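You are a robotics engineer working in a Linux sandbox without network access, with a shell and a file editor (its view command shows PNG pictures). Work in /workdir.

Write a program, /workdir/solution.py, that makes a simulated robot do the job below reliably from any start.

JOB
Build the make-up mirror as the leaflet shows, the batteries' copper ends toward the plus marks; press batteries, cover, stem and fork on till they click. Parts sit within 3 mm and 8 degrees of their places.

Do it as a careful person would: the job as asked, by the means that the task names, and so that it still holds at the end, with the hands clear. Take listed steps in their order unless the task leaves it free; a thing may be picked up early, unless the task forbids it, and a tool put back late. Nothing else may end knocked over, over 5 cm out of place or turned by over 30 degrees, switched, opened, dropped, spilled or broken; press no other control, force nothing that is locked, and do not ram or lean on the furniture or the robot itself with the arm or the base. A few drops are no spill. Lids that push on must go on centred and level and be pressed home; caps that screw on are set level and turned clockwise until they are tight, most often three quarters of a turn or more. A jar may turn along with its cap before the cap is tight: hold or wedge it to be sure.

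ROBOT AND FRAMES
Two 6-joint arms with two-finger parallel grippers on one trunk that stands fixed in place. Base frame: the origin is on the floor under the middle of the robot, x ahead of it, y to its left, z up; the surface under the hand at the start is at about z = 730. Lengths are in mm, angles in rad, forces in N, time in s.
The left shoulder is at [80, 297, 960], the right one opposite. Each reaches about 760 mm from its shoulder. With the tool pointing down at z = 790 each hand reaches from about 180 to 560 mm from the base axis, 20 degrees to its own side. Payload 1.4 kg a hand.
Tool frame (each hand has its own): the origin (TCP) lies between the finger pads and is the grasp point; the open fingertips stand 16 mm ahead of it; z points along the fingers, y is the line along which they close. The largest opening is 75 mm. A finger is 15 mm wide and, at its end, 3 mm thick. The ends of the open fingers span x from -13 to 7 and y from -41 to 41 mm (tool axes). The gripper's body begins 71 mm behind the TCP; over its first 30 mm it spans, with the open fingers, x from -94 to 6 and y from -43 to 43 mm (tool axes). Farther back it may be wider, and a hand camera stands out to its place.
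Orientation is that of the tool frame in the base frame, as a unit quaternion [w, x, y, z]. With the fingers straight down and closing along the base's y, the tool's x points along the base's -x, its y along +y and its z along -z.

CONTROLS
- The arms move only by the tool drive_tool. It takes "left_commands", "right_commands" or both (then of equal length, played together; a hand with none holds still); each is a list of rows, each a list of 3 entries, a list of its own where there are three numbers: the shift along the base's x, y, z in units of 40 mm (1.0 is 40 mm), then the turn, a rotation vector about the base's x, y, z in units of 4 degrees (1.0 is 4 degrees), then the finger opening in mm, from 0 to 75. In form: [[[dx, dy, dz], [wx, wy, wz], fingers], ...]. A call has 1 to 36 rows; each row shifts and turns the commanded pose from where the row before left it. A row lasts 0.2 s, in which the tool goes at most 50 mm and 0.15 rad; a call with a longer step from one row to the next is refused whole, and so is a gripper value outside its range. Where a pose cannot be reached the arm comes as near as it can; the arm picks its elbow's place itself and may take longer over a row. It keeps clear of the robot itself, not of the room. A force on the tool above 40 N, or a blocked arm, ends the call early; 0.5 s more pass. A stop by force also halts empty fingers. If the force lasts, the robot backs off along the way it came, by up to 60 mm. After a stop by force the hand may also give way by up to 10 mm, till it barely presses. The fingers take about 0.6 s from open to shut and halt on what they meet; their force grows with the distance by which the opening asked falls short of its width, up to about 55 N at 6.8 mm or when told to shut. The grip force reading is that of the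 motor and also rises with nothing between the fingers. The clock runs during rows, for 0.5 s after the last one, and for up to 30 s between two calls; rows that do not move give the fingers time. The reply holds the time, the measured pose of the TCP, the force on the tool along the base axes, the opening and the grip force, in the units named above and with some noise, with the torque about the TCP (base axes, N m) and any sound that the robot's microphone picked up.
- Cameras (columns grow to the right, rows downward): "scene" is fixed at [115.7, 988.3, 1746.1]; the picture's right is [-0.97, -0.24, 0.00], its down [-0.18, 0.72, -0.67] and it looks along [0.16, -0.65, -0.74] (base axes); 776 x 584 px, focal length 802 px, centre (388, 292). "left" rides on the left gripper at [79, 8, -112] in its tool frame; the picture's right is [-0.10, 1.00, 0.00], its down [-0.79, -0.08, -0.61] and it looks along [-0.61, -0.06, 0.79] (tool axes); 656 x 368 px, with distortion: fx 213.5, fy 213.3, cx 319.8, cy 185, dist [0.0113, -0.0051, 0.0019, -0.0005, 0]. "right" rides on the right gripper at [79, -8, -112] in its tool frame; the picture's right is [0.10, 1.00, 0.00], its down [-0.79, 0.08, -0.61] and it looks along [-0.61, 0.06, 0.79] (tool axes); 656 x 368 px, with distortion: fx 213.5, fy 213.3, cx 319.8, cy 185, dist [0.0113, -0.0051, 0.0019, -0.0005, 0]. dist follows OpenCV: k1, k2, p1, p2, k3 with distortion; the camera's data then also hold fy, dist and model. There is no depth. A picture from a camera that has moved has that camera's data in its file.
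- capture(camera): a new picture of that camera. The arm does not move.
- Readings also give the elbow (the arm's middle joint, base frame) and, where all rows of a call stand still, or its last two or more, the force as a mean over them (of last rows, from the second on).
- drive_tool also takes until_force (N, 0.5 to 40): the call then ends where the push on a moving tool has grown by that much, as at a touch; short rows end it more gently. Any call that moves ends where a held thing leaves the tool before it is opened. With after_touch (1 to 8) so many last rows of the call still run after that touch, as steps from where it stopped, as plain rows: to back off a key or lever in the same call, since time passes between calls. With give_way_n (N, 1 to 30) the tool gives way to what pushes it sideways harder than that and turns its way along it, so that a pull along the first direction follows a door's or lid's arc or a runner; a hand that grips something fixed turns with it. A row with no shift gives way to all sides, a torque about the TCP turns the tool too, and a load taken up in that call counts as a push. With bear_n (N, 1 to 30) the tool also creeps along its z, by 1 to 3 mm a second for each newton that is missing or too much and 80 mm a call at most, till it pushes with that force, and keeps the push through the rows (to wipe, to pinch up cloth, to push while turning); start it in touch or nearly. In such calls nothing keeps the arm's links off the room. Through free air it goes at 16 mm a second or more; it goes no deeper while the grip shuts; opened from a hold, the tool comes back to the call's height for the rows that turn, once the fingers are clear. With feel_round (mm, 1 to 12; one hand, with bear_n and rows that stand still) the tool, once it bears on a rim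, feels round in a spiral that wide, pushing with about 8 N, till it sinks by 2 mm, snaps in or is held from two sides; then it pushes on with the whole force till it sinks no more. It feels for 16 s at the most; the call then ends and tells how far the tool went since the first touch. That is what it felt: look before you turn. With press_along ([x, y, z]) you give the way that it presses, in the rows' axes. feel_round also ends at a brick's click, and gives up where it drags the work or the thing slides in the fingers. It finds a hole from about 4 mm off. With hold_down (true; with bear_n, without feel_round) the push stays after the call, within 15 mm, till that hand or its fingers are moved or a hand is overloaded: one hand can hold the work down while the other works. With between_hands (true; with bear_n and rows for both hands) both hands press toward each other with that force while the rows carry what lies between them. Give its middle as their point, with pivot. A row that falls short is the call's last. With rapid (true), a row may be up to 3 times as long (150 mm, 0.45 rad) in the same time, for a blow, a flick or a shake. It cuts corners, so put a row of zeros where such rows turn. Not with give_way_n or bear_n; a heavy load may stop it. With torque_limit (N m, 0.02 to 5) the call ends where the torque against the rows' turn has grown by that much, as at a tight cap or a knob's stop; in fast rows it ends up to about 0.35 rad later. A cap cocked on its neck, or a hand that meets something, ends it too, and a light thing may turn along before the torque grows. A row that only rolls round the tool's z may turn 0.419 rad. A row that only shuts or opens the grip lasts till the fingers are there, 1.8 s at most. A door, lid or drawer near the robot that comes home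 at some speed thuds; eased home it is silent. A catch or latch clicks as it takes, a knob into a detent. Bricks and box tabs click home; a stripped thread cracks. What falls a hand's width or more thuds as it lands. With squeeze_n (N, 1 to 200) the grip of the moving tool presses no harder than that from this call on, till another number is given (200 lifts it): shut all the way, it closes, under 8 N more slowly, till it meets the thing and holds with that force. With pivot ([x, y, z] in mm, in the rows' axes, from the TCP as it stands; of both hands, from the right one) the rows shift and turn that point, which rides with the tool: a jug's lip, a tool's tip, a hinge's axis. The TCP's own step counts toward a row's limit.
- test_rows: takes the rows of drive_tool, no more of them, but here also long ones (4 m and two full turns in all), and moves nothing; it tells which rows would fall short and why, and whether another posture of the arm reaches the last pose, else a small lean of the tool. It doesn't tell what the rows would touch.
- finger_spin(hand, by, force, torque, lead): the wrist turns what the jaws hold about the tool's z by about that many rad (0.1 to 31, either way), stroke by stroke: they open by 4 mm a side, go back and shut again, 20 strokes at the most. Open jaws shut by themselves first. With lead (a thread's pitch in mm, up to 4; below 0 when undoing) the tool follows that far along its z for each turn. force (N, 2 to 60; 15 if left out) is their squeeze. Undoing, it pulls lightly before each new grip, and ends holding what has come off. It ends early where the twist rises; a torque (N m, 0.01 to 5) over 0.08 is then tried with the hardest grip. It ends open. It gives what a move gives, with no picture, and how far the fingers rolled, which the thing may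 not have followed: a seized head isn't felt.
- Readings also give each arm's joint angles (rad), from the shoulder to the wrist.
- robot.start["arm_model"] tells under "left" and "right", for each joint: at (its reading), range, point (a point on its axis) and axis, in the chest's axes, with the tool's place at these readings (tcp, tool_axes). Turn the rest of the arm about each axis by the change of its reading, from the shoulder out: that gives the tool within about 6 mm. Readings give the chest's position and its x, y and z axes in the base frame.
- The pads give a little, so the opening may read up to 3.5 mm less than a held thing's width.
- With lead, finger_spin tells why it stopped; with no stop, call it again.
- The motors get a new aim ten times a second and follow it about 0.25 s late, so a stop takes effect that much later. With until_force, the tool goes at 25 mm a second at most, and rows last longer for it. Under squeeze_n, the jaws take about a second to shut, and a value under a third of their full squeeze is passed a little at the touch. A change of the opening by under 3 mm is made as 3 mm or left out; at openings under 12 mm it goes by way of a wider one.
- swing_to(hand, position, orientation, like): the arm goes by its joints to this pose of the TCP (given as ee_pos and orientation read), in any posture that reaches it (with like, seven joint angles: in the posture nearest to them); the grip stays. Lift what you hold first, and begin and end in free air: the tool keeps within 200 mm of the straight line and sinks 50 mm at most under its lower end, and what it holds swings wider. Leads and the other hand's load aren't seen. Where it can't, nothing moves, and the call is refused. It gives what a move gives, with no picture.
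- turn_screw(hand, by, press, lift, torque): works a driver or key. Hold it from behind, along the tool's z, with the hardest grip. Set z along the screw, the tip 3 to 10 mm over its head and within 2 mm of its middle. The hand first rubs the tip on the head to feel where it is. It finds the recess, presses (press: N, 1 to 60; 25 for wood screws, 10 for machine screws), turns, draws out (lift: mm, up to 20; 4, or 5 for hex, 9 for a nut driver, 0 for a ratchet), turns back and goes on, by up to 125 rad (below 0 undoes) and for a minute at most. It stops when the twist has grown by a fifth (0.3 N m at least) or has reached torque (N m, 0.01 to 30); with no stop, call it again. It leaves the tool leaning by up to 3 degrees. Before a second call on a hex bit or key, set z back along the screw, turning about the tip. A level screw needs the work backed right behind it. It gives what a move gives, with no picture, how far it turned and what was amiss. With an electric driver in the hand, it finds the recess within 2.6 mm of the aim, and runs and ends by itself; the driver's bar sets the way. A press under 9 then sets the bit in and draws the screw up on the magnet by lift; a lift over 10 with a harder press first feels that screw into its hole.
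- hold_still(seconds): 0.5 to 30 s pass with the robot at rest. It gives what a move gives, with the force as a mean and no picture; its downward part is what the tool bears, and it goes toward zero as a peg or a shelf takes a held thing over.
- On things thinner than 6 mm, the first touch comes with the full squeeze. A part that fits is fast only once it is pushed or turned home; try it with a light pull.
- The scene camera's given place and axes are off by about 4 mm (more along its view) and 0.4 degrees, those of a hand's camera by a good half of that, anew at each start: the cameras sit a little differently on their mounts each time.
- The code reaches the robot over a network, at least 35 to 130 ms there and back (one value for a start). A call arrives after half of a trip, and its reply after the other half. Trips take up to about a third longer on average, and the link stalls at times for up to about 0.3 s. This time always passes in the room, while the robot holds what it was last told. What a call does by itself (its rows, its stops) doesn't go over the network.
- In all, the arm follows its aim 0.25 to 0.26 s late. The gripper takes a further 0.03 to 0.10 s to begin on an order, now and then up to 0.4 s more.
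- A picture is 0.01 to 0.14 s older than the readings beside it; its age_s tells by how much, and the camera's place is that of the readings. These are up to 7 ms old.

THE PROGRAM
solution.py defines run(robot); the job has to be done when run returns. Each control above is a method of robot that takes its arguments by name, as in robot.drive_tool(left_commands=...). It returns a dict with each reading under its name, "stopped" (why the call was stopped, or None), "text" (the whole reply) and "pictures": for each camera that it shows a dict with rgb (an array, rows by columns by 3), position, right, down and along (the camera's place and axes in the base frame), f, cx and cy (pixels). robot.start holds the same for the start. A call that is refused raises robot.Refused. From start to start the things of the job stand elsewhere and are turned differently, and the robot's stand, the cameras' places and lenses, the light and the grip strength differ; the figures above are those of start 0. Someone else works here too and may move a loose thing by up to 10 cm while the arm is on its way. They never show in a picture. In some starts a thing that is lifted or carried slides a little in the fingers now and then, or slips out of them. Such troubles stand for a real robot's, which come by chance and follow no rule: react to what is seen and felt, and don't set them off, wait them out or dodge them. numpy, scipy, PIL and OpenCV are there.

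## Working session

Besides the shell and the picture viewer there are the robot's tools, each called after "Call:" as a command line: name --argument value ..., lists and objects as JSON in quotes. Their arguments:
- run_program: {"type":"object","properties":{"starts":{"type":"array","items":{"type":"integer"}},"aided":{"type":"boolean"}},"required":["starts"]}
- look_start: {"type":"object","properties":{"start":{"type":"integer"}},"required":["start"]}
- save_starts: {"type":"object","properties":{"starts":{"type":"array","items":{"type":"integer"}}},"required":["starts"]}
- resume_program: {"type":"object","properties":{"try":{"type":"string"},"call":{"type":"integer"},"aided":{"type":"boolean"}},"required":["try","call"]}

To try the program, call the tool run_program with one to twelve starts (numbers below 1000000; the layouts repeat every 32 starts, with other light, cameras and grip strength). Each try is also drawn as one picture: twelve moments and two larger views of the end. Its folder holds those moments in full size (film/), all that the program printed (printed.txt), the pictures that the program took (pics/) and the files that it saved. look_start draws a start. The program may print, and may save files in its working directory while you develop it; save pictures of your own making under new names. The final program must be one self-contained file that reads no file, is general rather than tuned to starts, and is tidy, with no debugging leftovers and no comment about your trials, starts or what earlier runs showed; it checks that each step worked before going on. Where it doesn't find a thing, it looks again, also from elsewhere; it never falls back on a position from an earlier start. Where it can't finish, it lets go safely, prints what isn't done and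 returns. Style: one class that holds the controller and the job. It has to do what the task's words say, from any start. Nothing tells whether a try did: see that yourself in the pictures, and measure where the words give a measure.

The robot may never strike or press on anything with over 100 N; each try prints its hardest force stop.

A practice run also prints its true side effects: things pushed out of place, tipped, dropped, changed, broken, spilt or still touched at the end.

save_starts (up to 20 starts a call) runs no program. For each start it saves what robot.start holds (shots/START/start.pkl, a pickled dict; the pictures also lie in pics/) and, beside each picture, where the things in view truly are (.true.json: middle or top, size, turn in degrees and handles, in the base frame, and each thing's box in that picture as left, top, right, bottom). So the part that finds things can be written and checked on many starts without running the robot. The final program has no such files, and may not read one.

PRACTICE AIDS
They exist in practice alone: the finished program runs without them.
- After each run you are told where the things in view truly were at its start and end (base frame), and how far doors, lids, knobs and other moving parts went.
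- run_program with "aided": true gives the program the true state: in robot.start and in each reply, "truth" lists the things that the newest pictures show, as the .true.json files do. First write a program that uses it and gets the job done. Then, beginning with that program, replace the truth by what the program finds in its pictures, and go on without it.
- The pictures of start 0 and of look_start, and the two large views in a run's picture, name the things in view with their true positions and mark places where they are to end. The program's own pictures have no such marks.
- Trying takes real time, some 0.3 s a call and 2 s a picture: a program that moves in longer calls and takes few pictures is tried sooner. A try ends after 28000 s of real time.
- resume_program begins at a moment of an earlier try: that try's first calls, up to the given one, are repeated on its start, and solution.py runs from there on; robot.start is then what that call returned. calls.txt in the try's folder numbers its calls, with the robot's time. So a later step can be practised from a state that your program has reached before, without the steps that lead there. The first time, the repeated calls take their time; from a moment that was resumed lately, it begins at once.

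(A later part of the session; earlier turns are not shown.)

```bash
cd /workdir && cat src/a_geo.py src/b_shapes.py
```

```text
"""Builds the make-up mirror with two arms, guided by the cameras on the hands.

Lengths are in mm and angles in rad. A pose is a 4 x 4 matrix; most helpers also take stacks of them.
"""
from contextlib import suppress
from itertools import islice
from types import SimpleNamespace as Record

import cv2
import numpy as np
from scipy.spatial.transform import Rotation

PI = np.pi
DEG = PI / 180
HANDS = ('left', 'right')
TABLE = 730.0
BOARD = 740.0
TABLE_EDGE = -204.0  # along the board's y


# ---------------------------------------------------------------- poses

def unit(v):
    return v / np.maximum(norm(v)[..., None], 1e-9)


def norm(v):
    return np.sqrt(np.sum(np.square(v), axis=-1))


def pose(R, p):
    R, p = np.asarray(R, float), np.asarray(p, float)
    T = np.zeros(np.broadcast_shapes(R.shape[:-2], p.shape[:-1]) + (4, 4))
    T[..., :3, :3], T[..., :3, 3], T[..., 3, 3] = R, p, 1
    return T


def inverse(T):
    R = np.swapaxes(T[..., :3, :3], -1, -2)
    return pose(R, -(R @ T[..., :3, 3:])[..., 0])


def shift(x=0.0, y=0.0, z=0.0):
    return pose(np.eye(3), np.stack(np.broadcast_arrays(x, y, z), -1))


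def turn(axis, angle):
    """A turn about the x (0), y (1) or z (2) axis."""
    T = shift(np.zeros(np.shape(angle)))
    i, j = (axis + 1) % 3, (axis + 2) % 3
    T[..., i, i] = T[..., j, j] = np.cos(angle)
    T[..., j, i] = np.sin(angle)
    T[..., i, j] = -np.sin(angle)
    return T


def twist(d):
    """The pose for [shift, rotation vector]."""
    d = np.asarray(d, float)
    R = Rotation.from_rotvec(d[..., 3:].reshape(-1, 3)).as_matrix()
    return pose(R.reshape(d.shape[:-1] + (3, 3)), d[..., :3])


def untwist(T):
    w = Rotation.from_matrix(T[..., :3, :3].reshape(-1, 3, 3)).as_rotvec()
    return np.concatenate([T[..., :3, 3], w.reshape(T.shape[:-2] + (3,))], -1)


def carry(T, points):
    """Points (n x 3) moved by a pose or by each of a stack of poses."""
    return points @ np.swapaxes(T[..., :3, :3], -1, -2) + T[..., None, :3, 3]


def grid(*axes):
    """All combinations of the given values, one flat array for each axis."""
    return [a.ravel() for a in np.meshgrid(*axes, indexing='ij')]


def steps(first, last, step):
    return np.arange(first, last + step / 2, step)


# ---------------------------------------------------------------- arms
# Joints: swing, shoulder, elbow, wrist pitch, wrist yaw, wrist roll; the same for both arms.

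SHOULDER = {'left': (60.0, 300.0, 960.0), 'right': (60.0, -300.0, 960.0)}
LOWEST = np.array([-2.4, -1.2, 0.52, -1.44, -1.33, -1.96])
HIGHEST = np.array([2.4, 1.9, 2.85, 1.44, 1.33, 1.96])
SLACK = np.array([0.1, 0.1, 0.1, 0.08, 0.15, 0.09])
STIFFNESS = np.array([80e3, 80e3, 80e3, 10e3, 10e3, 10e3])
FRICTION = np.array([0.32, 0.29, 0.2, 0.52, 0.6, 0.62]) * DEG
LOAD_FRICTION = np.array([0, 0.097, 0.095, 0.27, 0.6, 0]) * DEG / 1000
GIVE = np.array([0.5, 0.06, 0.02, 0.015, 0.065, 0.04])
SAG = np.array([0, 0.03, 0.01, 0.29, 0.42, 0]) * DEG / 1000
WEIGHTS = ((1, (0, 0, 132), 14.4), (2, (120, 0, 55), 9.6), (3, (20, 0, -60), 4.6), (4, (0, 0, -30), 3.9), (6, (-40, 0, -85), 7.8))
HIGH = np.array([0, -0.2, 1.75, 1.2, 0, 0])
JOINT_AXES = (2, 1, 1, 1, 0, 2)
TOOL = shift(-44, 0, -166.3) @ turn(1, PI)


def other_hand(hand):
    return HANDS[hand == 'left']


def joints_from_reading(hand, angles):
    a = np.array(angles, float)[[0, 1, 3, 4, 5, 6]]
    side = 1 if hand == 'left' else -1
    return np.array([-side * a[0], a[1], a[2], a[3], side * (a[4] - PI / 2), side * a[5]])


def links(hand, q):
    """The frames of the six links and of the tool."""
    offsets = (SHOULDER[hand], (20, 0, 0), (0, 0, 264), (245, 0, 60), (0, 0, -74), (0, 0, 0))
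    zeros = (0, 0, PI / 2, PI / 2, 0, 0)
    frames, T = [], np.eye(4)
    for k in range(6):
        T = T @ shift(*offsets[k]) @ turn(JOINT_AXES[k], q[..., k] - zeros[k])
        frames.append(T)
    return frames + [T @ TOOL]


def forward(hand, q):
    return links(hand, q)[-1]


def backward(hand, T):
    """The joint angles for a tool pose; a pose beyond reach gives an elbow angle out of range."""
    W = T @ inverse(TOOL)
    x, y, z = np.moveaxis(W[..., :3, 3] - SHOULDER[hand], -1, 0)
    swing = np.arctan2(y, x)
    Q = turn(2, -swing) @ W
    pitch = np.arctan2(Q[..., 0, 2], Q[..., 2, 2])
    out, up = np.hypot(x, y) - 20 + 74 * np.sin(pitch), z + 74 * np.cos(pitch)
    upper, fore, crook = 264, np.hypot(245, 60), np.arctan2(60, 245)
    bend = np.arccos(np.clip((out ** 2 + up ** 2 - upper ** 2 - fore ** 2) / (2 * upper * fore), -1, 1))
    lean = np.arctan2(out, up) - np.arctan2(fore * np.sin(bend), upper + fore * np.cos(bend))
    return np.stack([swing, lean, bend + crook, pitch - lean - bend - crook + PI,
                     -np.arcsin(np.clip(Q[..., 1, 2], -1, 1)), np.arctan2(Q[..., 1, 0], Q[..., 1, 1])], -1)


def leeway(q):
    """How far the nearest joint is from its limit; negative beyond it."""
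    return np.minimum(q - LOWEST, HIGHEST - q).min(-1)


def jacobian(hand, q, point):
    """How a point that rides with the tool shifts and turns with each joint (6 x 6)."""
    frames = links(hand, q)
    axes = np.array([frames[k][:3, JOINT_AXES[k]] for k in range(6)])
    return np.vstack([np.cross(axes, point - np.array([f[:3, 3] for f in frames[:6]])).T, axes.T])


def burden(hand, q):
    """The torque of the arm's own weight on each joint."""
    frames = links(hand, q)
    weights = [(k, carry(frames[k], np.array([at]))[0], np.array([0, 0, -load])) for k, at, load in WEIGHTS]
    return np.array([sum(np.cross(at - frames[j][:3, 3], force) @ frames[j][:3, JOINT_AXES[j]] for k, at, force in weights if k >= j)
                     for j in range(6)])


def hand_balls(hand, gap):
    """Balls [x, y, z, radius] in the tool's frame that stand for the hand; those of the fingers have no radius."""
    z = np.r_[steps(-4, 16, 4), steps(-60, -10, 10)]
    slanted = np.interp(z, [-45, -42, -35, -20, 0, 16], [-94, -75, -55, -34, -14, -3])
    outline = np.vstack([np.c_[7 + 0 * z, z], np.c_[slanted, z], np.c_[(7 + slanted) / 2, z],
                         [[-27, -13], [-41, -25], [-55, -35], [-80, -43], [-94, -45]]])
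    thick = np.interp(outline[:, 1], [-50, -40, -20, 0, 16], [26, 21, 12, 5, 2.5])
    balls = [np.c_[outline[:, 0], s * (gap / 2 + t), outline[:, 1], 0 * thick] for s in (-1, 1) for t in (0 * thick, thick)]
    x, y = grid(steps(-86, -2, 14), steps(-35, 35, 14))
    balls.append(np.c_[x, y, 0 * x - 74, 0 * x + 10])
    side = 8 if hand == 'left' else -8
    balls.append([[-44, 0, z, 31] for z in (-100, -125, -150, -175)] + [[-80, 0, -95, 18], [87, side, -121, 18]]
                 + [[x, side * x / 87, -121, 9] for x in (-5, 10, 25, 40, 55, 70)])
    return np.vstack(balls)


ARM_BALLS = {1: np.array([[0, 0, 0, 66]] + [[0, 0, z, 48] for z in (60, 130, 200, 264)], float),
             2: np.array([[35, 0, 55, 52]] + [[x, 0, 60, 42] for x in (90, 130, 170, 210, 245)], float),
             3: np.array([[0, 0, -35, 38], [0, 0, -74, 38], [45, 0, -74, 35], [70, 0, -74, 38]], float)}


def arm_balls(hand, q, on_tool):
    """Centres and radii of the balls of an arm in the postures q, with those that ride on its tool."""
    frames = links(hand, q)
    groups = [(frames[k], b) for k, b in ARM_BALLS.items()] + [(frames[-1], on_tool)]
    return np.concatenate([carry(T, b[:, :3]) for T, b in groups], -2), np.concatenate([b[:, 3] for _, b in groups])


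# ---------------------------------------------------------------- shapes
# A shape is a list of convex solids and a table of short bits of edge. The columns of the table are:
# place, direction, the normals of the two faces that meet there, material, length.

PLAIN, PINK, BLUE, WHITE, BRASS, GREEN, COPPER, STEEL, INK = range(9)


def edge_bits(starts, ends, first, second, material, step):
    rows = [np.zeros((0, 14))]
    for a, b, m, n in zip(starts, ends, first, second):
        length = norm(b - a)
        count = max(1, round(length / step))
        if length > 0.3:
            rows += [np.r_[a + (b - a) * u, (b - a) / length, m, n, material, length / count] for u in (np.arange(count) + 0.5) / count]
    return np.vstack(rows)


def loft(low, high, material=PLAIN, edges='lhs', step=2.5):
    """The convex solid between two rings of corners; edges names those that show: low, high, sides."""
    next_low, next_high = np.roll(low, -1, 0), np.roll(high, -1, 0)
    sides = unit(np.cross(next_high - low, high - next_low))
    bottom, top = (s * unit(np.cross(a - a[0], b - a[0]).sum(0)) + 0 * sides
                   for s, a, b in ((-1, low, next_low), (1, high, next_high)))
    corners, normals = np.vstack([low, high]), np.vstack([sides, bottom[:1], top[:1]])
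    kinds = {'l': (low, next_low, sides, bottom), 'h': (high, next_high, sides, top), 's': (low, high, np.roll(sides, 1, 0), sides)}
    bits = [np.zeros((0, 14))] + [edge_bits(*kinds[k], material, step) for k in edges]
    solid = Record(planes=np.c_[normals, (corners @ normals.T).max(0)], corners=corners, material=material)
    return Record(solids=[solid], bits=np.vstack(bits))


def outline(corners, material=PLAIN, normal=(0, 0, 1), step=2.5):
    """A closed line that shows on a face."""
    normals = np.array(normal, float) + 0 * corners
    return Record(solids=[], bits=edge_bits(corners, np.roll(corners, -1, 0), normals, normals, material, step))


def circle(radius, z, count=32):
    a = (np.arange(count) + 0.5) * 2 * PI / count
    return np.c_[radius * np.cos(a), radius * np.sin(a), z + 0 * a]


def oblong(x, y, z):
    (x0, x1), (y0, y1) = (sorted(v) if np.ndim(v) else (-v, v) for v in (x, y))
    return np.array([[x0, y0, z], [x1, y0, z], [x1, y1, z], [x0, y1, z]], float)


def box(x, y, z, *look, **more):
    """Each of x, y and z is a range, or the half of one about zero."""
    z0, z1 = z if np.ndim(z) else (-z, z)
    return loft(oblong(x, y, z0), oblong(x, y, z1), *look, **more)


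def cone(r0, z0, r1, z1, *look, count=32, **more):
    return loft(circle(r0, z0, count), circle(r1, z1, count), *look, **more)


def placed(T, shape):
    R = T[:3, :3]
    bits = shape.bits.copy()
    bits[:, :12] = (bits[:, :12].reshape(-1, 3) @ R.T).reshape(-1, 12)
    bits[:, :3] += T[:3, 3]
    solids = [Record(planes=np.c_[s.planes[:, :3] @ R.T, s.planes[:, 3] + s.planes[:, :3] @ R.T @ T[:3, 3]],
                     corners=carry(T, s.corners), material=s.material) for s in shape.solids]
    return Record(solids=solids, bits=bits)


def joined(*shapes):
    solids = [s for shape in shapes for s in shape.solids]
    corners = np.vstack([s.corners for s in solids])
    return Record(solids=solids, bits=np.vstack([s.bits for s in shapes]), planes=np.vstack([s.planes for s in solids]),
                  firsts=np.cumsum([0] + [len(s.planes) for s in solids[:-1]]), corners=corners, low=corners.min(0), high=corners.max(0))


def distance(shape, points):
    """A lower bound of the distance from the shape; negative inside it."""
    return np.maximum.reduceat(points @ shape.planes[:, :3].T - shape.planes[:, 3], shape.firsts, -1).min(-1)


def screened(shape, points, eye, grow):
    """Which of the points the shape, grown by so much, hides from the eye."""
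    height = points @ shape.planes[:, :3].T - shape.planes[:, 3] - grow
    rise = (eye - points) @ shape.planes[:, :3].T
    rise[np.abs(rise) < 1e-9] = 1e-9
    crossing = -height / rise
    enter = np.maximum.reduceat(np.where(rise < 0, crossing, 0), shape.firsts, -1)
    leave = np.minimum.reduceat(np.where(rise > 0, crossing, 1), shape.firsts, -1)
    return (np.maximum(enter, 0) < np.minimum(leave, 1)).any(-1)


def peg_shape(z):
    return [box(6, 6, (z, z + 13.5), STEEL, step=1.5), loft(oblong(6, 6, z + 13.5), oblong(4.5, 4.5, z + 15), STEEL, 'h', 1.5)]


def base_shape():
    """x runs from the batteries to the ring for the dish."""
    def rim(z):
        return np.vstack([circle(22, z)[8 * k:8 * k + 8] + (83 * sx, 33 * sy, 0) for k, (sx, sy) in enumerate([(1, 1), (-1, 1), (-1, -1), (1, -1)])])
    pieces = [loft(rim(0), rim(22), PINK), *peg_shape(22)]
    pieces += [placed(shift(64), outline(circle(r, 28))) for r in (24.5, 27.5)]
    cross = np.vstack([carry(turn(2, k * PI / 2), np.array([[5, -1.2, 22], [5, 1.2, 22], [1.2, 1.2, 22]])) for k in range(4)])
    for s in (-1, 1):
        pieces += [placed(shift(-42, 37 * s), outline(cross, INK, step=1.5)), placed(shift(-86, 37 * s), outline(oblong(5, 1.2, 22), INK, step=1.5)),
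                   box((-64 + 26 * s, -64 + 30 * s), 24, (22, 36))]
        for y in (-13, 13):
            cradle = [box(3, 7.4, (22, 26), PLAIN, 'h')] + [box(3, (7.4 * t, 10.4 * t), (22, 33.5), PLAIN, 'hs') for t in (-1, 1)]
            pieces += [placed(shift(-64 + 17 * s, y), piece) for piece in cradle]
    return joined(*pieces)


def fork_shape():
    pieces = [cone(13, 0, 13, 19, BRASS), box(72, 9, (19, 27), BRASS), outline(oblong(6.5, 6.5, 0), PLAIN, (0, 0, -1), 1.5)]
    for s in (-1, 1):
        pieces += [box((62 * s, 72 * s), 9, (27, 80), BRASS, 's')] + [box((62 * s, 72 * s), (3.5 * t, 9 * t), (80, 100), BRASS, 'hs') for t in (-1, 1)]
    return joined(*pieces)


def mirror_shape():
    disc = [cone(56, -7, 56, 7, PINK, count=64)] + [outline(circle(46, 7 * s, 64), PLAIN, (0, 0, s)) for s in (-1, 1)]
    pins = [b for s in (-1, 1) for b in (box((54 * s, 61 * s), 7, 10, PINK), box((61 * s, 71 * s), 3, 8, STEEL))]
    return joined(*[placed(turn(0, PI / 2), piece) for piece in disc], *pins)


def finger_shape(gap):
    """Both fingers and the body behind them, in the tool's frame."""
    levels = [oblong((x, 7), (0, t), z) for z, x, t in ((-62, -94, 26), (-42, -75, 22), (-20, -34, 12), (0, -14, 5), (16, -3, 2.5))]
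    pieces = [loft(a, b, edges='') for a, b in zip(levels, levels[1:])]
    return joined(*[placed(shift(0, gap / 2), p) for p in pieces], *[placed(np.diag([1, -1, 1, 1]) @ shift(0, gap / 2), p) for p in pieces],
                  box((-94, 6), 43, (-105, -62), edges=''))


SHAPES = {
    'board': joined(box(328, 148, (-10, 0), BLUE, 'h', 6)),
    'fittings': joined(box((-236, -224), (84, 96), (0, 12)), *[box((x - 3, x + 3), (y - 10.5, y + 10.5), (0, 12)) for x in (-232, -198) for y in (-55, -105)]),
    'base': base_shape(),
    'battery': joined(*[placed(turn(1, PI / 2), piece) for piece in (cone(7, -25, 7, 10, GREEN, count=24), cone(7, 10, 7, 24, COPPER, 'hs', count=24))]),
    'cover': joined(box(33.5, 27.5, (0, 24), WHITE)),
    'dish': joined(cone(23.5, 0, 28.5, 24, WHITE), outline(circle(25.5, 24))),
    'stem': joined(cone(15, 0, 15, 18.3, BRASS), cone(15, 18.3, 9, 26, BRASS, 'hs'), cone(9, 26, 9, 78, BRASS, 's'), cone(9, 78, 13, 82, BRASS, 'ls'),
                   cone(13, 82, 13, 84, BRASS), *peg_shape(84), outline(oblong(6.5, 6.5, 0), PLAIN, (0, 0, -1), 1.5)),
    'fork': fork_shape(),
    'mirror': mirror_shape(),
    'rack': joined(*[box((62 * s, 72 * s), 9, (0, 62)) for s in (-1, 1)]),
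    'leaflet': joined(loft(oblong(210, (-96, -93), 0), oblong(210, (49, 52), 265), WHITE), box(110, (-90, 96), (0, 3), edges='')),
    'stand': joined(box((-110, 165), 470, (780, 846), edges=''), box((-70, 30), 50, (846, 1800), edges='')),
    'unknown': joined(box((150, 1200), 900, (700, 860), edges=''), loft(oblong((520, 1200), 900, 730), oblong((670, 1200), 900, 1000), edges='')),
}
RACK = shift(225, 85)  # on the board
SCREENING = ('base', 'battery', 'cover', 'dish', 'stem', 'fork', 'mirror', 'rack', 'leaflet', 'stand')

# How well a thing's outline has to fit a picture for it to count as seen.
LEAST_SCORE = {'board': 0.3, 'base': 0.28, 'battery': 0.24, 'cover': 0.3, 'dish': 0.28, 'stem': 0.17, 'fork': 0.2, 'mirror': 0.25}

# The ways in which a thing lies on level ground, each with the turn about the vertical after which it looks the same.
RESTS = {
    'base': [(np.eye(4), 360)],
    'battery': [(shift(z=7), 360)],
    'cover': [(np.eye(4), 180)],
    'dish': [(np.eye(4), 10)],
    'stem': [(shift(-45, 0, 15) @ turn(1, PI / 2), 360), (np.eye(4), 90)],
    'fork': [(shift(0, 40, 13) @ turn(0, PI / 2), 360), (np.eye(4), 180)],
    'mirror': [(shift(z=7) @ turn(0, PI / 2), 180)],
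}


def middle_of(kind, T):
    return carry(T, SHAPES[kind].bits[:, :3].mean(0, keepdims=True))[..., 0, :]


def surface_balls(kind, T):
    """Points spread over the edges of a part that has the pose T, as balls with no radius."""
    points = SHAPES[kind].bits[:, :3]
    points = points[np.unique(np.floor(points / 9), axis=0, return_index=True)[1]]
    return np.c_[carry(T, points), np.zeros(len(points))]



# ---------------------------------------------------------------- how the parts are held and where they go

PARTS = {'first battery': 'battery', 'second battery': 'battery', 'cover': 'cover', 'dish': 'dish', 'stem': 'stem', 'fork': 'fork', 'mirror': 'mirror'}
DOWN = turn(0, PI)

# The turns that leave a part as good as it was.
ALIKE = {'battery': turn(0, steps(-60, 60, 10) * DEG), 'dish': turn(2, steps(0, 350, 10) * DEG), 'stem': turn(2, steps(0, 270, 90) * DEG),
         **{kind: turn(2, np.array([0, PI])) for kind in ('cover', 'fork', 'mirror')}}

# For each kind of part: the lift that frees it where it starts, how deep it sinks into its seat, how much wider than it
# the fingers open to take it and to let it go, how hard they squeeze, its weight, the height in it at which it is
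# pressed if it clicks, and how hard it may be pressed while it is held.
HANDLING = {kind: Record(**dict(zip(('frees', 'sinks', 'take', 'leave', 'squeeze', 'weight', 'top', 'bears'), values))) for kind, values in {
    'battery': (8, 10, 18, 7, 45, 0.25, 7, 30), 'cover': (8, 14, 20, 14, 25, 0.3, 24, 18), 'dish': (8, 6, 18, 14, 15, 0.3, None, 2),
    'stem': (8, 15, 24, 16, 200, 1.0, 99, 14), 'fork': (8, 15, 22, 16, 200, 0.9, 27, 3), 'mirror': (22, 20, 22, 18, 40, 1.2, None, 2)}.items()}
PRESSES = (2, 3, 6, 10, 14, 18, 22, 26, 30, 33)

# By how many degrees the fingers may come at a part aslant: about the tool's x, and about its z.
SLANTS = {'battery': ((0,), steps(-24, 24, 12)), 'cover': (steps(-16, 16, 8), (-8, 0, 8)), 'dish': (steps(-20, 20, 10), (0,)),
          'stem': ((0,), steps(-30, 30, 10)), 'fork': ((-12, 0, 12), steps(-24, 24, 12)), 'mirror': (steps(-12, 12, 6), steps(-12, 12, 6))}
HOVER = 12.0
BACK = 45.0
DETOUR = 1.5


def pinches(frames, width, tilts, depth, cost=0.0, seats=True):
    """Holds that pinch each frame's origin along its y, so far ahead of the TCP, with the tool tilted from the frame's z."""
    frames = frames.reshape(-1, 4, 4)
    k, tilt, flip = grid(np.arange(len(frames)), tilts, (0, PI))
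    holds = np.zeros(len(k), [('pose', float, (4, 4)), ('width', float), ('depth', float), ('cost', float), ('seats', bool)])
    holds['pose'] = frames[k] @ turn(1, tilt * DEG) @ turn(2, flip) @ shift(z=-depth)
    holds['width'], holds['depth'], holds['cost'], holds['seats'] = width, depth, np.broadcast_to(cost, len(frames))[k], seats
    return holds


def grips(kind):
    """The ways to hold a part. Each has the tool's pose in the part's frame; some are only good for moving it about."""
    quarter = turn(2, PI / 2)
    if kind == 'battery':
        along, roll = grid((-4, 0, 4), steps(-30, 30, 10))
        ends, rolls = grid((-16, 0, 16), (-20, 0, 20))
        holds = [pinches(shift(along) @ turn(0, roll * DEG) @ DOWN, 14, steps(-36, 36, 12), 10, 0.05 * np.abs(along)),
                 pinches(shift(ends) @ turn(0, rolls * DEG) @ DOWN, 14, steps(-60, 60, 15), 10, 0.3, False),
                 pinches(quarter @ DOWN, 50, steps(-60, 60, 10), 10, 0.5, False)]
    elif kind == 'cover':
        holds = [pinches(shift(z=14) @ T @ DOWN, width, steps(-48, 48, 8), 8, cost) for T, width, cost in ((np.eye(4), 55, 0), (quarter, 67, 2.0))]
    elif kind == 'dish':
        around = turn(2, steps(0, 345, 15) * DEG)
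        holds = [pinches(shift(z=22) @ around[:12] @ DOWN, 57, steps(-60, 60, 10), 4),
                 pinches(around @ shift(0, 26, 18) @ turn(0, -0.2) @ DOWN, 3, steps(-60, 60, 15), 10, 1.0, False)]
    elif kind == 'stem':
        height, around = grid((42, 54, 66), steps(0, 350, 10))
        holds = [pinches(shift(z=height) @ turn(2, around * DEG) @ turn(1, PI / 2), 18, steps(-50, 60, 10), 5, 0.5),
                 pinches(shift(z=9) @ turn(2, steps(0, 345, 15) * DEG) @ turn(1, PI / 2), 30, steps(-60, 60, 15), 6, 1.0, False),
                 pinches(shift(z=92) @ np.array([np.eye(4), quarter]) @ DOWN, 12, steps(-30, 30, 10), 10)]
    elif kind == 'fork':
        side, height = grid((-67, 67), (45, 58, 70))
        holds = [pinches(shift(side, 0, height) @ quarter @ DOWN, 10, steps(-140, 140, 10), 7, 0.5 + 0.01 * (height - 45)),
                 pinches(shift(np.array([-38, 38]), 0, 23) @ turn(0, PI / 2), 8, np.r_[steps(-45, 45, 15), steps(135, 225, 15)], 8, 1.0, False)]
    else:
        around = steps(-70, 70, 10)
        holds = [pinches(turn(1, around * DEG) @ shift(z=49) @ DOWN, 14, steps(-70, 70, 10), 4, (around / 60) ** 2)]
    holds, points = np.concatenate(holds), SHAPES[kind].bits[::3, :3]
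    hands = {width: finger_shape(width + 1.5) for width in np.unique(holds['width'])}
    return holds[[kind == 'dish' or distance(hands[h['width']], carry(inverse(h['pose']), points)).min() > 0 for h in holds]]
```

```bash
cd /workdir && cat src/c_vision.py
```

```text
# ---------------------------------------------------------------- pictures
# A view holds a picture, its lens, the camera's pose in the room and, as screens, the shapes that block its sight.

def ramp(x, zero, one):
    return np.clip((x - zero) / (one - zero), 0, 1)


def material_maps(image):
    """How much each pixel looks like each material."""
    r, g, b = np.moveaxis(image, -1, 0)
    total = r + g + b
    warm, green = (r - b) / (total + 0.1), (g - (r + b) / 2) / (total + 0.1)
    yellow = cv2.GaussianBlur(np.log((g + 0.03) ** 2 / ((r + 0.03) * (b + 0.03))), (0, 0), 0.6)
    floor = (np.abs(warm) > 0.08) & (total > 0.8)
    if floor.sum() > 2000:
        light, yellow = total / np.percentile(total[floor], 60), yellow - np.median((yellow + 0.06 * (warm < 0))[floor])
    else:
        light, yellow = total / 2, yellow - 0.13
    blue = ramp(warm, -0.02, -0.09) * ramp(green, 0.08, 0.04)
    wood = ramp(warm, 0.07, 0.13) * ramp(green, -0.025, -0.005)
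    maps = {BLUE: blue, PINK: (1 - blue) * (1 - wood) * ramp(total, 0.45, 0.9),
            WHITE: ramp(np.abs(warm - 0.012), 0.085, 0.045) * ramp(light, 0.4, 0.7) * ramp(green, 0.06, 0.03),
            BRASS: ramp(warm, 0.02, 0.08) * (0.25 + 0.75 * ramp(yellow, 0.03, 0.14)), GREEN: ramp(green, 0.05, 0.11) * ramp(warm, 0.1, 0.03),
            COPPER: ramp(warm, 0.05, 0.15) * np.maximum(ramp(green, 0.005, -0.02), 0.6 * ramp(light, 0.8, 0.55))}
    return {material: m.astype(np.float32) for material, m in maps.items()}


def develop(picture):
    image = cv2.GaussianBlur(np.asarray(picture['rgb'], np.float32) / 255, (0, 0), 0.6)
    return dict(image=image, maps=material_maps(image), dist=picture['dist'],
                focal=np.array([picture['f'], picture['fy']]), centre=np.array([picture['cx'], picture['cy']]))


def project(view, points):
    """Pixels of points that are given in the camera's frame."""
    x, y = np.moveaxis(points[..., :2] / np.maximum(points[..., 2:], 1e-3), -1, 0)
    k1, k2, p1, p2, k3 = view.dist
    r = np.minimum(x * x + y * y, 4.0)
    gain = 1 + r * (k1 + r * (k2 + r * k3))
    bent = np.stack([x * gain + 2 * p1 * x * y + p2 * (r + 2 * x * x), y * gain + p1 * (r + 2 * y * y) + 2 * p2 * x * y], -1)
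    return bent * view.focal + view.centre


def in_picture(view, points, border=3):
    pixels = project(view, points)
    return (points[..., 2] > 20) & ((pixels > border) & (pixels < np.array(view.image.shape[1::-1]) - 1 - border)).all(-1)


def sample(image, pixels):
    pixels = pixels.astype(np.float32)
    return cv2.remap(image, pixels[..., 0], pixels[..., 1], cv2.INTER_LINEAR, borderMode=cv2.BORDER_REPLICATE)


def unscreened(view, points, but=None, more=0.0):
    """Which points, given in the camera's frame, no screen of the view hides; that named by but is left out."""
    centres = carry(inverse(view.camera), view.balls[:, :3])
    ahead = unit(points) @ centres.T
    along = np.clip(ahead, 0, norm(points)[:, None])
    free = (along * (along - 2 * ahead) + norm(centres) ** 2 > view.balls[:, 3] ** 2).all(1)
    for name, shape, T, grow in view.screens:
        if name != but and free.any():
            grow += more
            back = inverse(T) @ view.camera
            local = carry(back, points[free])
            ends = (np.array([shape.low - grow, shape.high + grow])[:, None] - local) / (back[:3, 3] - local + 1e-9)
            near = np.maximum(ends.min(0).max(1), 0) < np.minimum(ends.max(0).min(1), 1)
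            free[np.flatnonzero(free)[near]] = ~screened(shape, local[near], back[:3, 3], grow)
    return free


def visible_bits(view, name, shape, M):
    """The bits of edge that show when the shape has the pose M in the camera's frame, about one for every two pixels."""
    eye = inverse(M)[:3, 3]
    bits = shape.bits
    rays = unit(eye - bits[:, :3])
    a, b = (rays * bits[:, 6:9]).sum(1), (rays * bits[:, 9:12]).sum(1)
    bend = (bits[:, 6:9] * bits[:, 9:12]).sum(1)
    rim = a * b < 0
    i = np.flatnonzero(rim | (((bend < 0.85) | (bend > 0.99999)) & (a > 0) & (b > 0)))
    i = i[in_picture(view, carry(M, bits[i, :3]))]
    points = carry(M, bits[i, :3])
    pixels = project(view, points)
    along = (project(view, points + 0.1 * bits[i, 3:6] @ M[:3, :3].T) - pixels) * 10
    run = np.cumsum(np.minimum(norm(along) * bits[i, 13], 6))
    keep = np.flatnonzero(np.diff(run // 2, prepend=0) > 0)
    length = np.diff(run[keep], prepend=0)
    free = ~screened(shape, bits[i[keep], :3], eye, -0.25)
    free[free] = unscreened(view, points[keep[free]], name)
    keep, i = keep[free], i[keep[free]]
    across = unit(along[keep])[:, ::-1] * (1, -1)
    normal = unit(np.abs(b[i])[:, None] * bits[i, 6:9] + np.abs(a[i])[:, None] * bits[i, 9:12])
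    outward = project(view, points[keep] + 0.1 * normal @ M[:3, :3].T) - pixels[keep]
    across *= np.where((across * outward).sum(1) < 0, -1, 1)[:, None]
    return Record(local=bits[i, :3], points=points[keep], pixels=pixels[keep], across=across, rim=rim[i],
                  material=bits[i, 12].astype(int), length=length[free])


def edge_evidence(view, seen, offsets):
    """For each bit and each offset across it: the colour step there, and how well it fits the bit, from 0 to 1."""
    pitch = offsets[1] - offsets[0]
    near, far = max(1, round(1 / pitch)), max(1, round(2.5 / pitch))
    wide = offsets[0] + pitch * np.arange(-far, len(offsets) + far)
    pixels = seen.pixels[:, None] + wide[:, None] * seen.across[:, None]
    beside = seen.across[:, None, ::-1] * (1, -1)
    colours = sum(sample(view.image, pixels + k * beside) for k in (-1, 0, 1)) / 3

    def rise(profile, span):
        return profile[:, far + span:len(wide) - far + span] - profile[:, far - span:len(wide) - far - span]

    step = norm(rise(colours, near))
    strength = 1 - np.exp(-np.maximum(step - 0.02, 0) / 0.15)
    fit = 0.45 * strength
    for material, likeness in view.maps.items():
        mine = seen.rim & (seen.material == material)
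        if mine.any():
            fit[mine] = strength[mine] * np.maximum(0.35 - 0.65 * rise(sample(likeness, pixels[mine]), far), 0)
    return step, fit


def gather(terms, D, reach, pitch):
    """Stacks the evidence of all terms about the pose D, with how each bit moves across itself as D is twisted."""
    offsets = steps(-reach, reach, pitch)
    rows = []
    for view, name, shape, before, after in terms:
        seen = visible_bits(view, name, shape, before @ D @ after)
        if len(seen.local):
            pull = np.stack([((project(view, seen.points + 0.1 * axis) - seen.pixels) * seen.across).sum(1) * 10
                             for axis in (before @ D)[:3, :3].T], 1)
            rows.append((np.c_[pull, np.cross(carry(after, seen.local), pull)], np.minimum(seen.length, 3) / 3, seen.rim,
                         *edge_evidence(view, seen, offsets)))
    if not rows:
        return None
    J, weight, rim, step, fit = (np.concatenate(column) for column in zip(*rows))
    return Record(J=J, weight=weight, rim=rim, step=step, fit=fit, offsets=offsets)


def search(found, prior, gone, random):
    """The twist that best lays the bits on the evidence, found by breeding random tries."""
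    pick = random.permutation(len(found.J))[:350]
    J, weight = found.J[pick], found.weight[pick] * min(1.0, 60 / found.weight[pick].sum())
    pitch, reach = found.offsets[1] - found.offsets[0], found.offsets[-1]
    moved = (J.T * weight) @ J / weight.sum()
    best = np.zeros((1, 6))
    for spread, brood, keep in ((0.4, 1200, 40), (0.2, 20, 30), (0.1, 20, 16), (0.05, 25, 8), (0.025, 30, 1)):
        blur = max(0.4 * spread * reach / pitch, 0.6)
        table = cv2.GaussianBlur(cv2.dilate(found.fit[pick], np.ones((1, int(blur) * 2 + 1))), (0, 1), blur)
        table = np.pad(table, ((0, 0), (1, 1)), constant_values=table.mean()) * weight[:, None]
        root = np.linalg.cholesky(np.linalg.inv(3 * moved / (spread * reach) ** 2 + prior * (0.4 / spread)))
        tries = np.vstack([best, np.repeat(best, brood, 0) + random.normal(size=(len(best) * brood, 6)) @ root.T])
        columns = np.clip(np.rint((tries @ J.T + reach) / pitch).astype(int) + 1, 0, table.shape[1] - 1)
        score = table[np.arange(len(J)), columns].sum(1) - 0.5 * (((tries + gone) @ prior) * (tries + gone)).sum(1)
        best = tries[np.argsort(-score)[:keep]]
    return best[0]


def polish(found, prior, gone):
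    """The twist that draws the bits onto their nearest fitting colour steps, and the information that these give."""
    a, b, c = found.step[:, :-2], found.step[:, 1:-1], found.step[:, 2:]
    peak = (b >= a) & (b > c)
    reach, pitch = found.offsets[-1], found.offsets[1] - found.offsets[0]
    at = np.where(peak, found.offsets[1:-1] + pitch * 0.5 * (a - c) / np.minimum(a - 2 * b + c, -1e-6), 0)
    merit = peak * found.fit[:, 1:-1]
    choice = np.arange(len(at)), (merit * np.exp(-(at / reach) ** 2 * 1.5)).argmax(1)
    at, d = at[choice], np.zeros(6)
    for scale in (reach / 2, reach / 4, 0.5, 0.5):
        weight = found.weight * merit[choice] / (1 + ((at - found.J @ d) / scale) ** 2)
        information = (found.J.T * weight) @ found.J
        d = np.linalg.solve(information + prior, found.J.T @ (weight * at) - prior @ gone)
    hits = merit[choice] * np.exp(-0.5 * ((at - found.J @ d) / 0.7) ** 2)
    return d, information, hits


def register(terms, spread, random):
    """Fits one pose D to the pictures, given that it lies about so far (6 values or a covariance) from none.

    A term (view, name, shape, before, after) says that the shape shows at before @ D @ after in the view's camera.
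    The result's score is the mean fit of the outline, from 0 to 1, and its support the count of bits that were seen."""
    cover = np.diag(np.square(spread)) if np.ndim(spread) == 1 else spread
    prior, D = np.linalg.inv(cover), np.eye(4)
    nothing = Record(pose=D, score=0.0, support=0.0, information=np.zeros((6, 6)))
    found = gather(terms, D, 1, 1)
    if found is None:
        return nothing
    reach = np.clip(2.8 * np.sqrt(np.percentile(((found.J @ cover) * found.J).sum(1), 80)), 4, 60)
    while reach >= 4 and found is not None:
        D = D @ twist(search(gather(terms, D, round(reach), 1.0), prior, untwist(D), random))
        found, reach = gather(terms, D, 1, 1), reach / 3
    for reach in (3, 2, 2):
        found = gather(terms, D, reach, 0.5)
        if found is None:
            return nothing
        d, information, hits = polish(found, prior, untwist(D))
        D = D @ twist(d)
    worth = found.weight * np.where(found.rim, 1, 0.45)
    return Record(pose=D, score=(hits * found.weight).sum() / worth.sum(), support=found.weight.sum(), information=information)


# ---------------------------------------------------------------- finding things

def ground(board, points):
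    """The height of the board or the table under the points."""
    inside = (np.abs(carry(inverse(board), points)[..., :2]) < (330, 150)).all(-1)
    return np.where(inside, BOARD, TABLE)


def settled(board, kind, T):
    """The pose in which a thing comes to rest when it is let down from the pose T."""
    points = carry(T, SHAPES[kind].bits[:, :3])
    middle = points.mean(0)
    for reach in (0.3, 0.1, 0.03):
        tilts = shift(*middle) @ twist(np.c_[np.zeros((81, 3)), np.transpose(grid(*[np.linspace(-reach, reach, 9)] * 2)), np.zeros(81)])
        tries = tilts @ shift(*-middle) @ T
        points = carry(tries, SHAPES[kind].bits[::2, :3])
        lifts = (ground(board, points) - points[..., 2]).max(1)
        best = np.argmin(lifts + 2 * norm(untwist(tilts)[:, 3:]))
        T, middle = shift(z=lifts[best]) @ tries[best], middle + (0, 0, lifts[best])
    return T


def plan(views, points, materials, but=None):
    """For each material, how much the points (rows by columns) look like it on the whole; and how many views show them."""
    sums, count = np.zeros((len(materials),) + points.shape[:2], np.float32), np.zeros(points.shape[:2], np.float32)
    for view in views:
        local = carry(inverse(view.camera), points)
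        free = in_picture(view, local)
        free[free] = unscreened(view, local[free], but, 3.0)
        pixels, weight = project(view, local), free * np.minimum(1, (380 / norm(local)) ** 2)
        sums += weight * np.array([sample(view.maps[m], pixels) for m in materials])
        count += weight
    return sums / np.maximum(count, 0.3), count


def stamp(polygons, pitch, size, grow=0):
    """A picture of convex polygons, grown by so much, about its middle."""
    picture = np.zeros((8 * size + 4, 8 * size + 4), np.uint8)
    for corners in polygons:
        hull = cv2.convexHull(np.rint(corners[:, :2] * 4 / pitch + 4 * size + 1.5).astype(np.int32))
        cv2.fillConvexPoly(picture, hull, 1)
        cv2.polylines(picture, [hull], True, 1, 1 + round(8 * grow / pitch))
    return cv2.resize(picture.astype(np.float32), (2 * size + 1, 2 * size + 1), interpolation=cv2.INTER_AREA)


def likely_places(views, solids, period, frame, points, allowed, count, but=None, rim=(5, 15)):
    """Poses on the level of a frame, with their scores, at which the footprint of solids best fits the views' colours."""
    xs, ys, pitch = points[0, :, 0], points[:, 0, 1], points[0, 1, 0] - points[0, 0, 0]
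    materials = sorted({s.material for s in solids} & set(views[0].maps))
    likeness, seen = plan(views, carry(frame, points), materials, but)
    seen = np.minimum(seen / 0.3, 1)
    size, angles = int((max(norm(s.corners[:, :2]).max() for s in solids) + rim[1]) / pitch) + 1, np.arange(0, period, 6) * DEG
    scores = np.zeros((len(angles), len(ys), len(xs)))
    for k, angle in enumerate(angles):
        for material, layer in zip(materials, likeness):
            polygons = [carry(turn(2, angle), s.corners) for s in solids if s.material == material]
            inside, around = stamp(polygons, pitch, size), stamp(polygons, pitch, size, rim[1]) - stamp(polygons, pitch, size, rim[0])
            for sign, kernel in ((1, inside), (-1, around)):
                total, share = (cv2.filter2D(m, -1, kernel / kernel.sum(), borderType=cv2.BORDER_CONSTANT) for m in (layer, seen))
                scores[k] += sign * allowed * total / np.maximum(share, 0.6) / len(materials)
    places = []
    for _ in range(count):
        k, row, column = np.unravel_index(scores.argmax(), scores.shape)
        places.append((scores[k, row, column], frame @ shift(xs[column], ys[row]) @ turn(2, angles[k])))
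        apart = np.abs((angles - angles[k] + period * DEG / 2) % (period * DEG) - period * DEG / 2)
        scores[(apart < 45 * DEG)[:, None, None] & (np.hypot(xs[None] - xs[column], ys[:, None] - ys[row]) < 30)] = -1
    return places


def best_views(views, name, point, count):
    """Those of the views that show the point best, from different sides."""
    def shows(view):
        local = carry(inverse(view.camera), point[None])
        return in_picture(view, local, 12)[0] and unscreened(view, local, name)[0]

    left, chosen = [v for v in views if shows(v)], []
    while left and len(chosen) < count:
        rays, taken = ([v.camera[:3, 3] - point for v in group] for group in (left, chosen))
        alike = [max([unit(r) @ unit(t) for t in taken] + [0]) for r in rays]
        chosen.append(left.pop(np.argmin(norm(np.array(rays)) * (1 + np.array(alike) ** 8))))
    return chosen


def fit_thing(views, name, kind, T, spread, random):
    """Fits a thing that stands near the pose T; the spread is that of its middle, along and about the room's axes."""
    middle = shift(*middle_of(kind, T))
    fit = register([(v, name, SHAPES[kind], inverse(v.camera) @ middle, inverse(middle) @ T) for v in views], spread, random)
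    fit.pose = middle @ fit.pose @ inverse(middle) @ T
    return fit


def level(xs, ys):
    return np.stack(np.broadcast_arrays(xs[None], ys[:, None], 0.0), -1)


def seek(views, board, name, kind, random, around=None, reach=0, known=(), count=4):
    """Fits of a loose thing, the best first: at the known poses, and within reach of a point or else on and near the board."""
    if around is None:
        points = level(steps(-480, 480, 4), steps(TABLE_EDGE, 330, 4))
        allowed = norm(np.maximum(np.abs(points[..., :2]) - (330, 150), 0)) < 125
    else:
        x, y, _ = carry(inverse(board), around[None])[0]
        wide = reach + norm(SHAPES[kind].high - SHAPES[kind].low) / 2 + 15
        points = level(steps(x - wide, x + wide, 2.5), steps(max(y - wide, TABLE_EDGE), y + wide, 2.5))
        allowed = norm(points[..., :2] - (x, y)) < reach
    floor = cv2.GaussianBlur(ground(np.eye(4), points), (0, 0), 5) - BOARD
    places, fits = [], []
    for rest, period in RESTS[kind]:
        solids = placed(rest, SHAPES[kind]).solids
        height = max(s.corners[:, 2].max() for s in solids) / 2
        solids = [s for s in solids if s.corners[:, 2].min() < height < s.corners[:, 2].max()]
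        points[..., 2] = floor + height
        places += [(likeness, place @ rest) for likeness, place in likely_places(views, solids, period, board, points, allowed, count, name)]
    most = max(likeness for likeness, _ in places)
    places = [(likeness, settled(board, kind, T)) for likeness, T in places if likeness > max(0.12, 0.6 * most)]
    for likeness, T in places + [(most, T) for T in known]:
        fits.append(fit_thing(best_views(views, name, middle_of(kind, T), 4), name, kind, T, np.r_[4, 4, 2.5, np.array([5, 5, 6]) * DEG], random))
        fits[-1].likeness = likeness
    return sorted(fits, key=lambda f: -f.score * min(1, f.support / 60) - 0.3 * f.likeness)


def find_board(views):
    points = level(steps(0, 900, 8), steps(-700, 700, 8))
    place = likely_places(views, SHAPES['board'].solids, 180, shift(z=BOARD), points, 1, 1, rim=(5, 50))[0][1]
    return place @ turn(2, PI if place[1, 0] > 0 else 0)


def find_leaflet(views, board, random):
    """The leaflet leans back from its lower edge, which shows as the near side of a white patch on the table."""
    points = level(steps(-450, 450, 5), steps(120, 420, 5)) + (0, 0, TABLE - BOARD)
    white = plan(views, carry(board, points), [WHITE], 'leaflet')[0][0]
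    sheet, before = [oblong(210, (-96, -76), 0)], [oblong(240, (-120, -98), 0), oblong((-240, -215), (-98, -76), 0), oblong((215, 240), (-98, -76), 0)]
    angles = steps(-36, 36, 1.5) * DEG
    kernels = [[stamp([carry(turn(2, a), p + (0, 96, 0)) for p in polygons], 5, 52) for polygons in (sheet, before)] for a in angles]
    scores = np.array([cv2.filter2D(white, -1, a / a.sum() - b / b.sum(), borderType=cv2.BORDER_CONSTANT) for a, b in kernels])
    k, row, column = np.unravel_index(scores.argmax(), scores.shape)
    T = board @ shift(*points[row, column]) @ turn(2, angles[k]) @ shift(0, 96)
    return fit_thing(best_views(views, 'leaflet', carry(T, np.array([[0, -60, 70]]))[0], 6), 'leaflet', 'leaflet', T,
                     np.r_[6, 10, 0.5, np.array([0.1, 0.1, 2]) * DEG], random).pose
```

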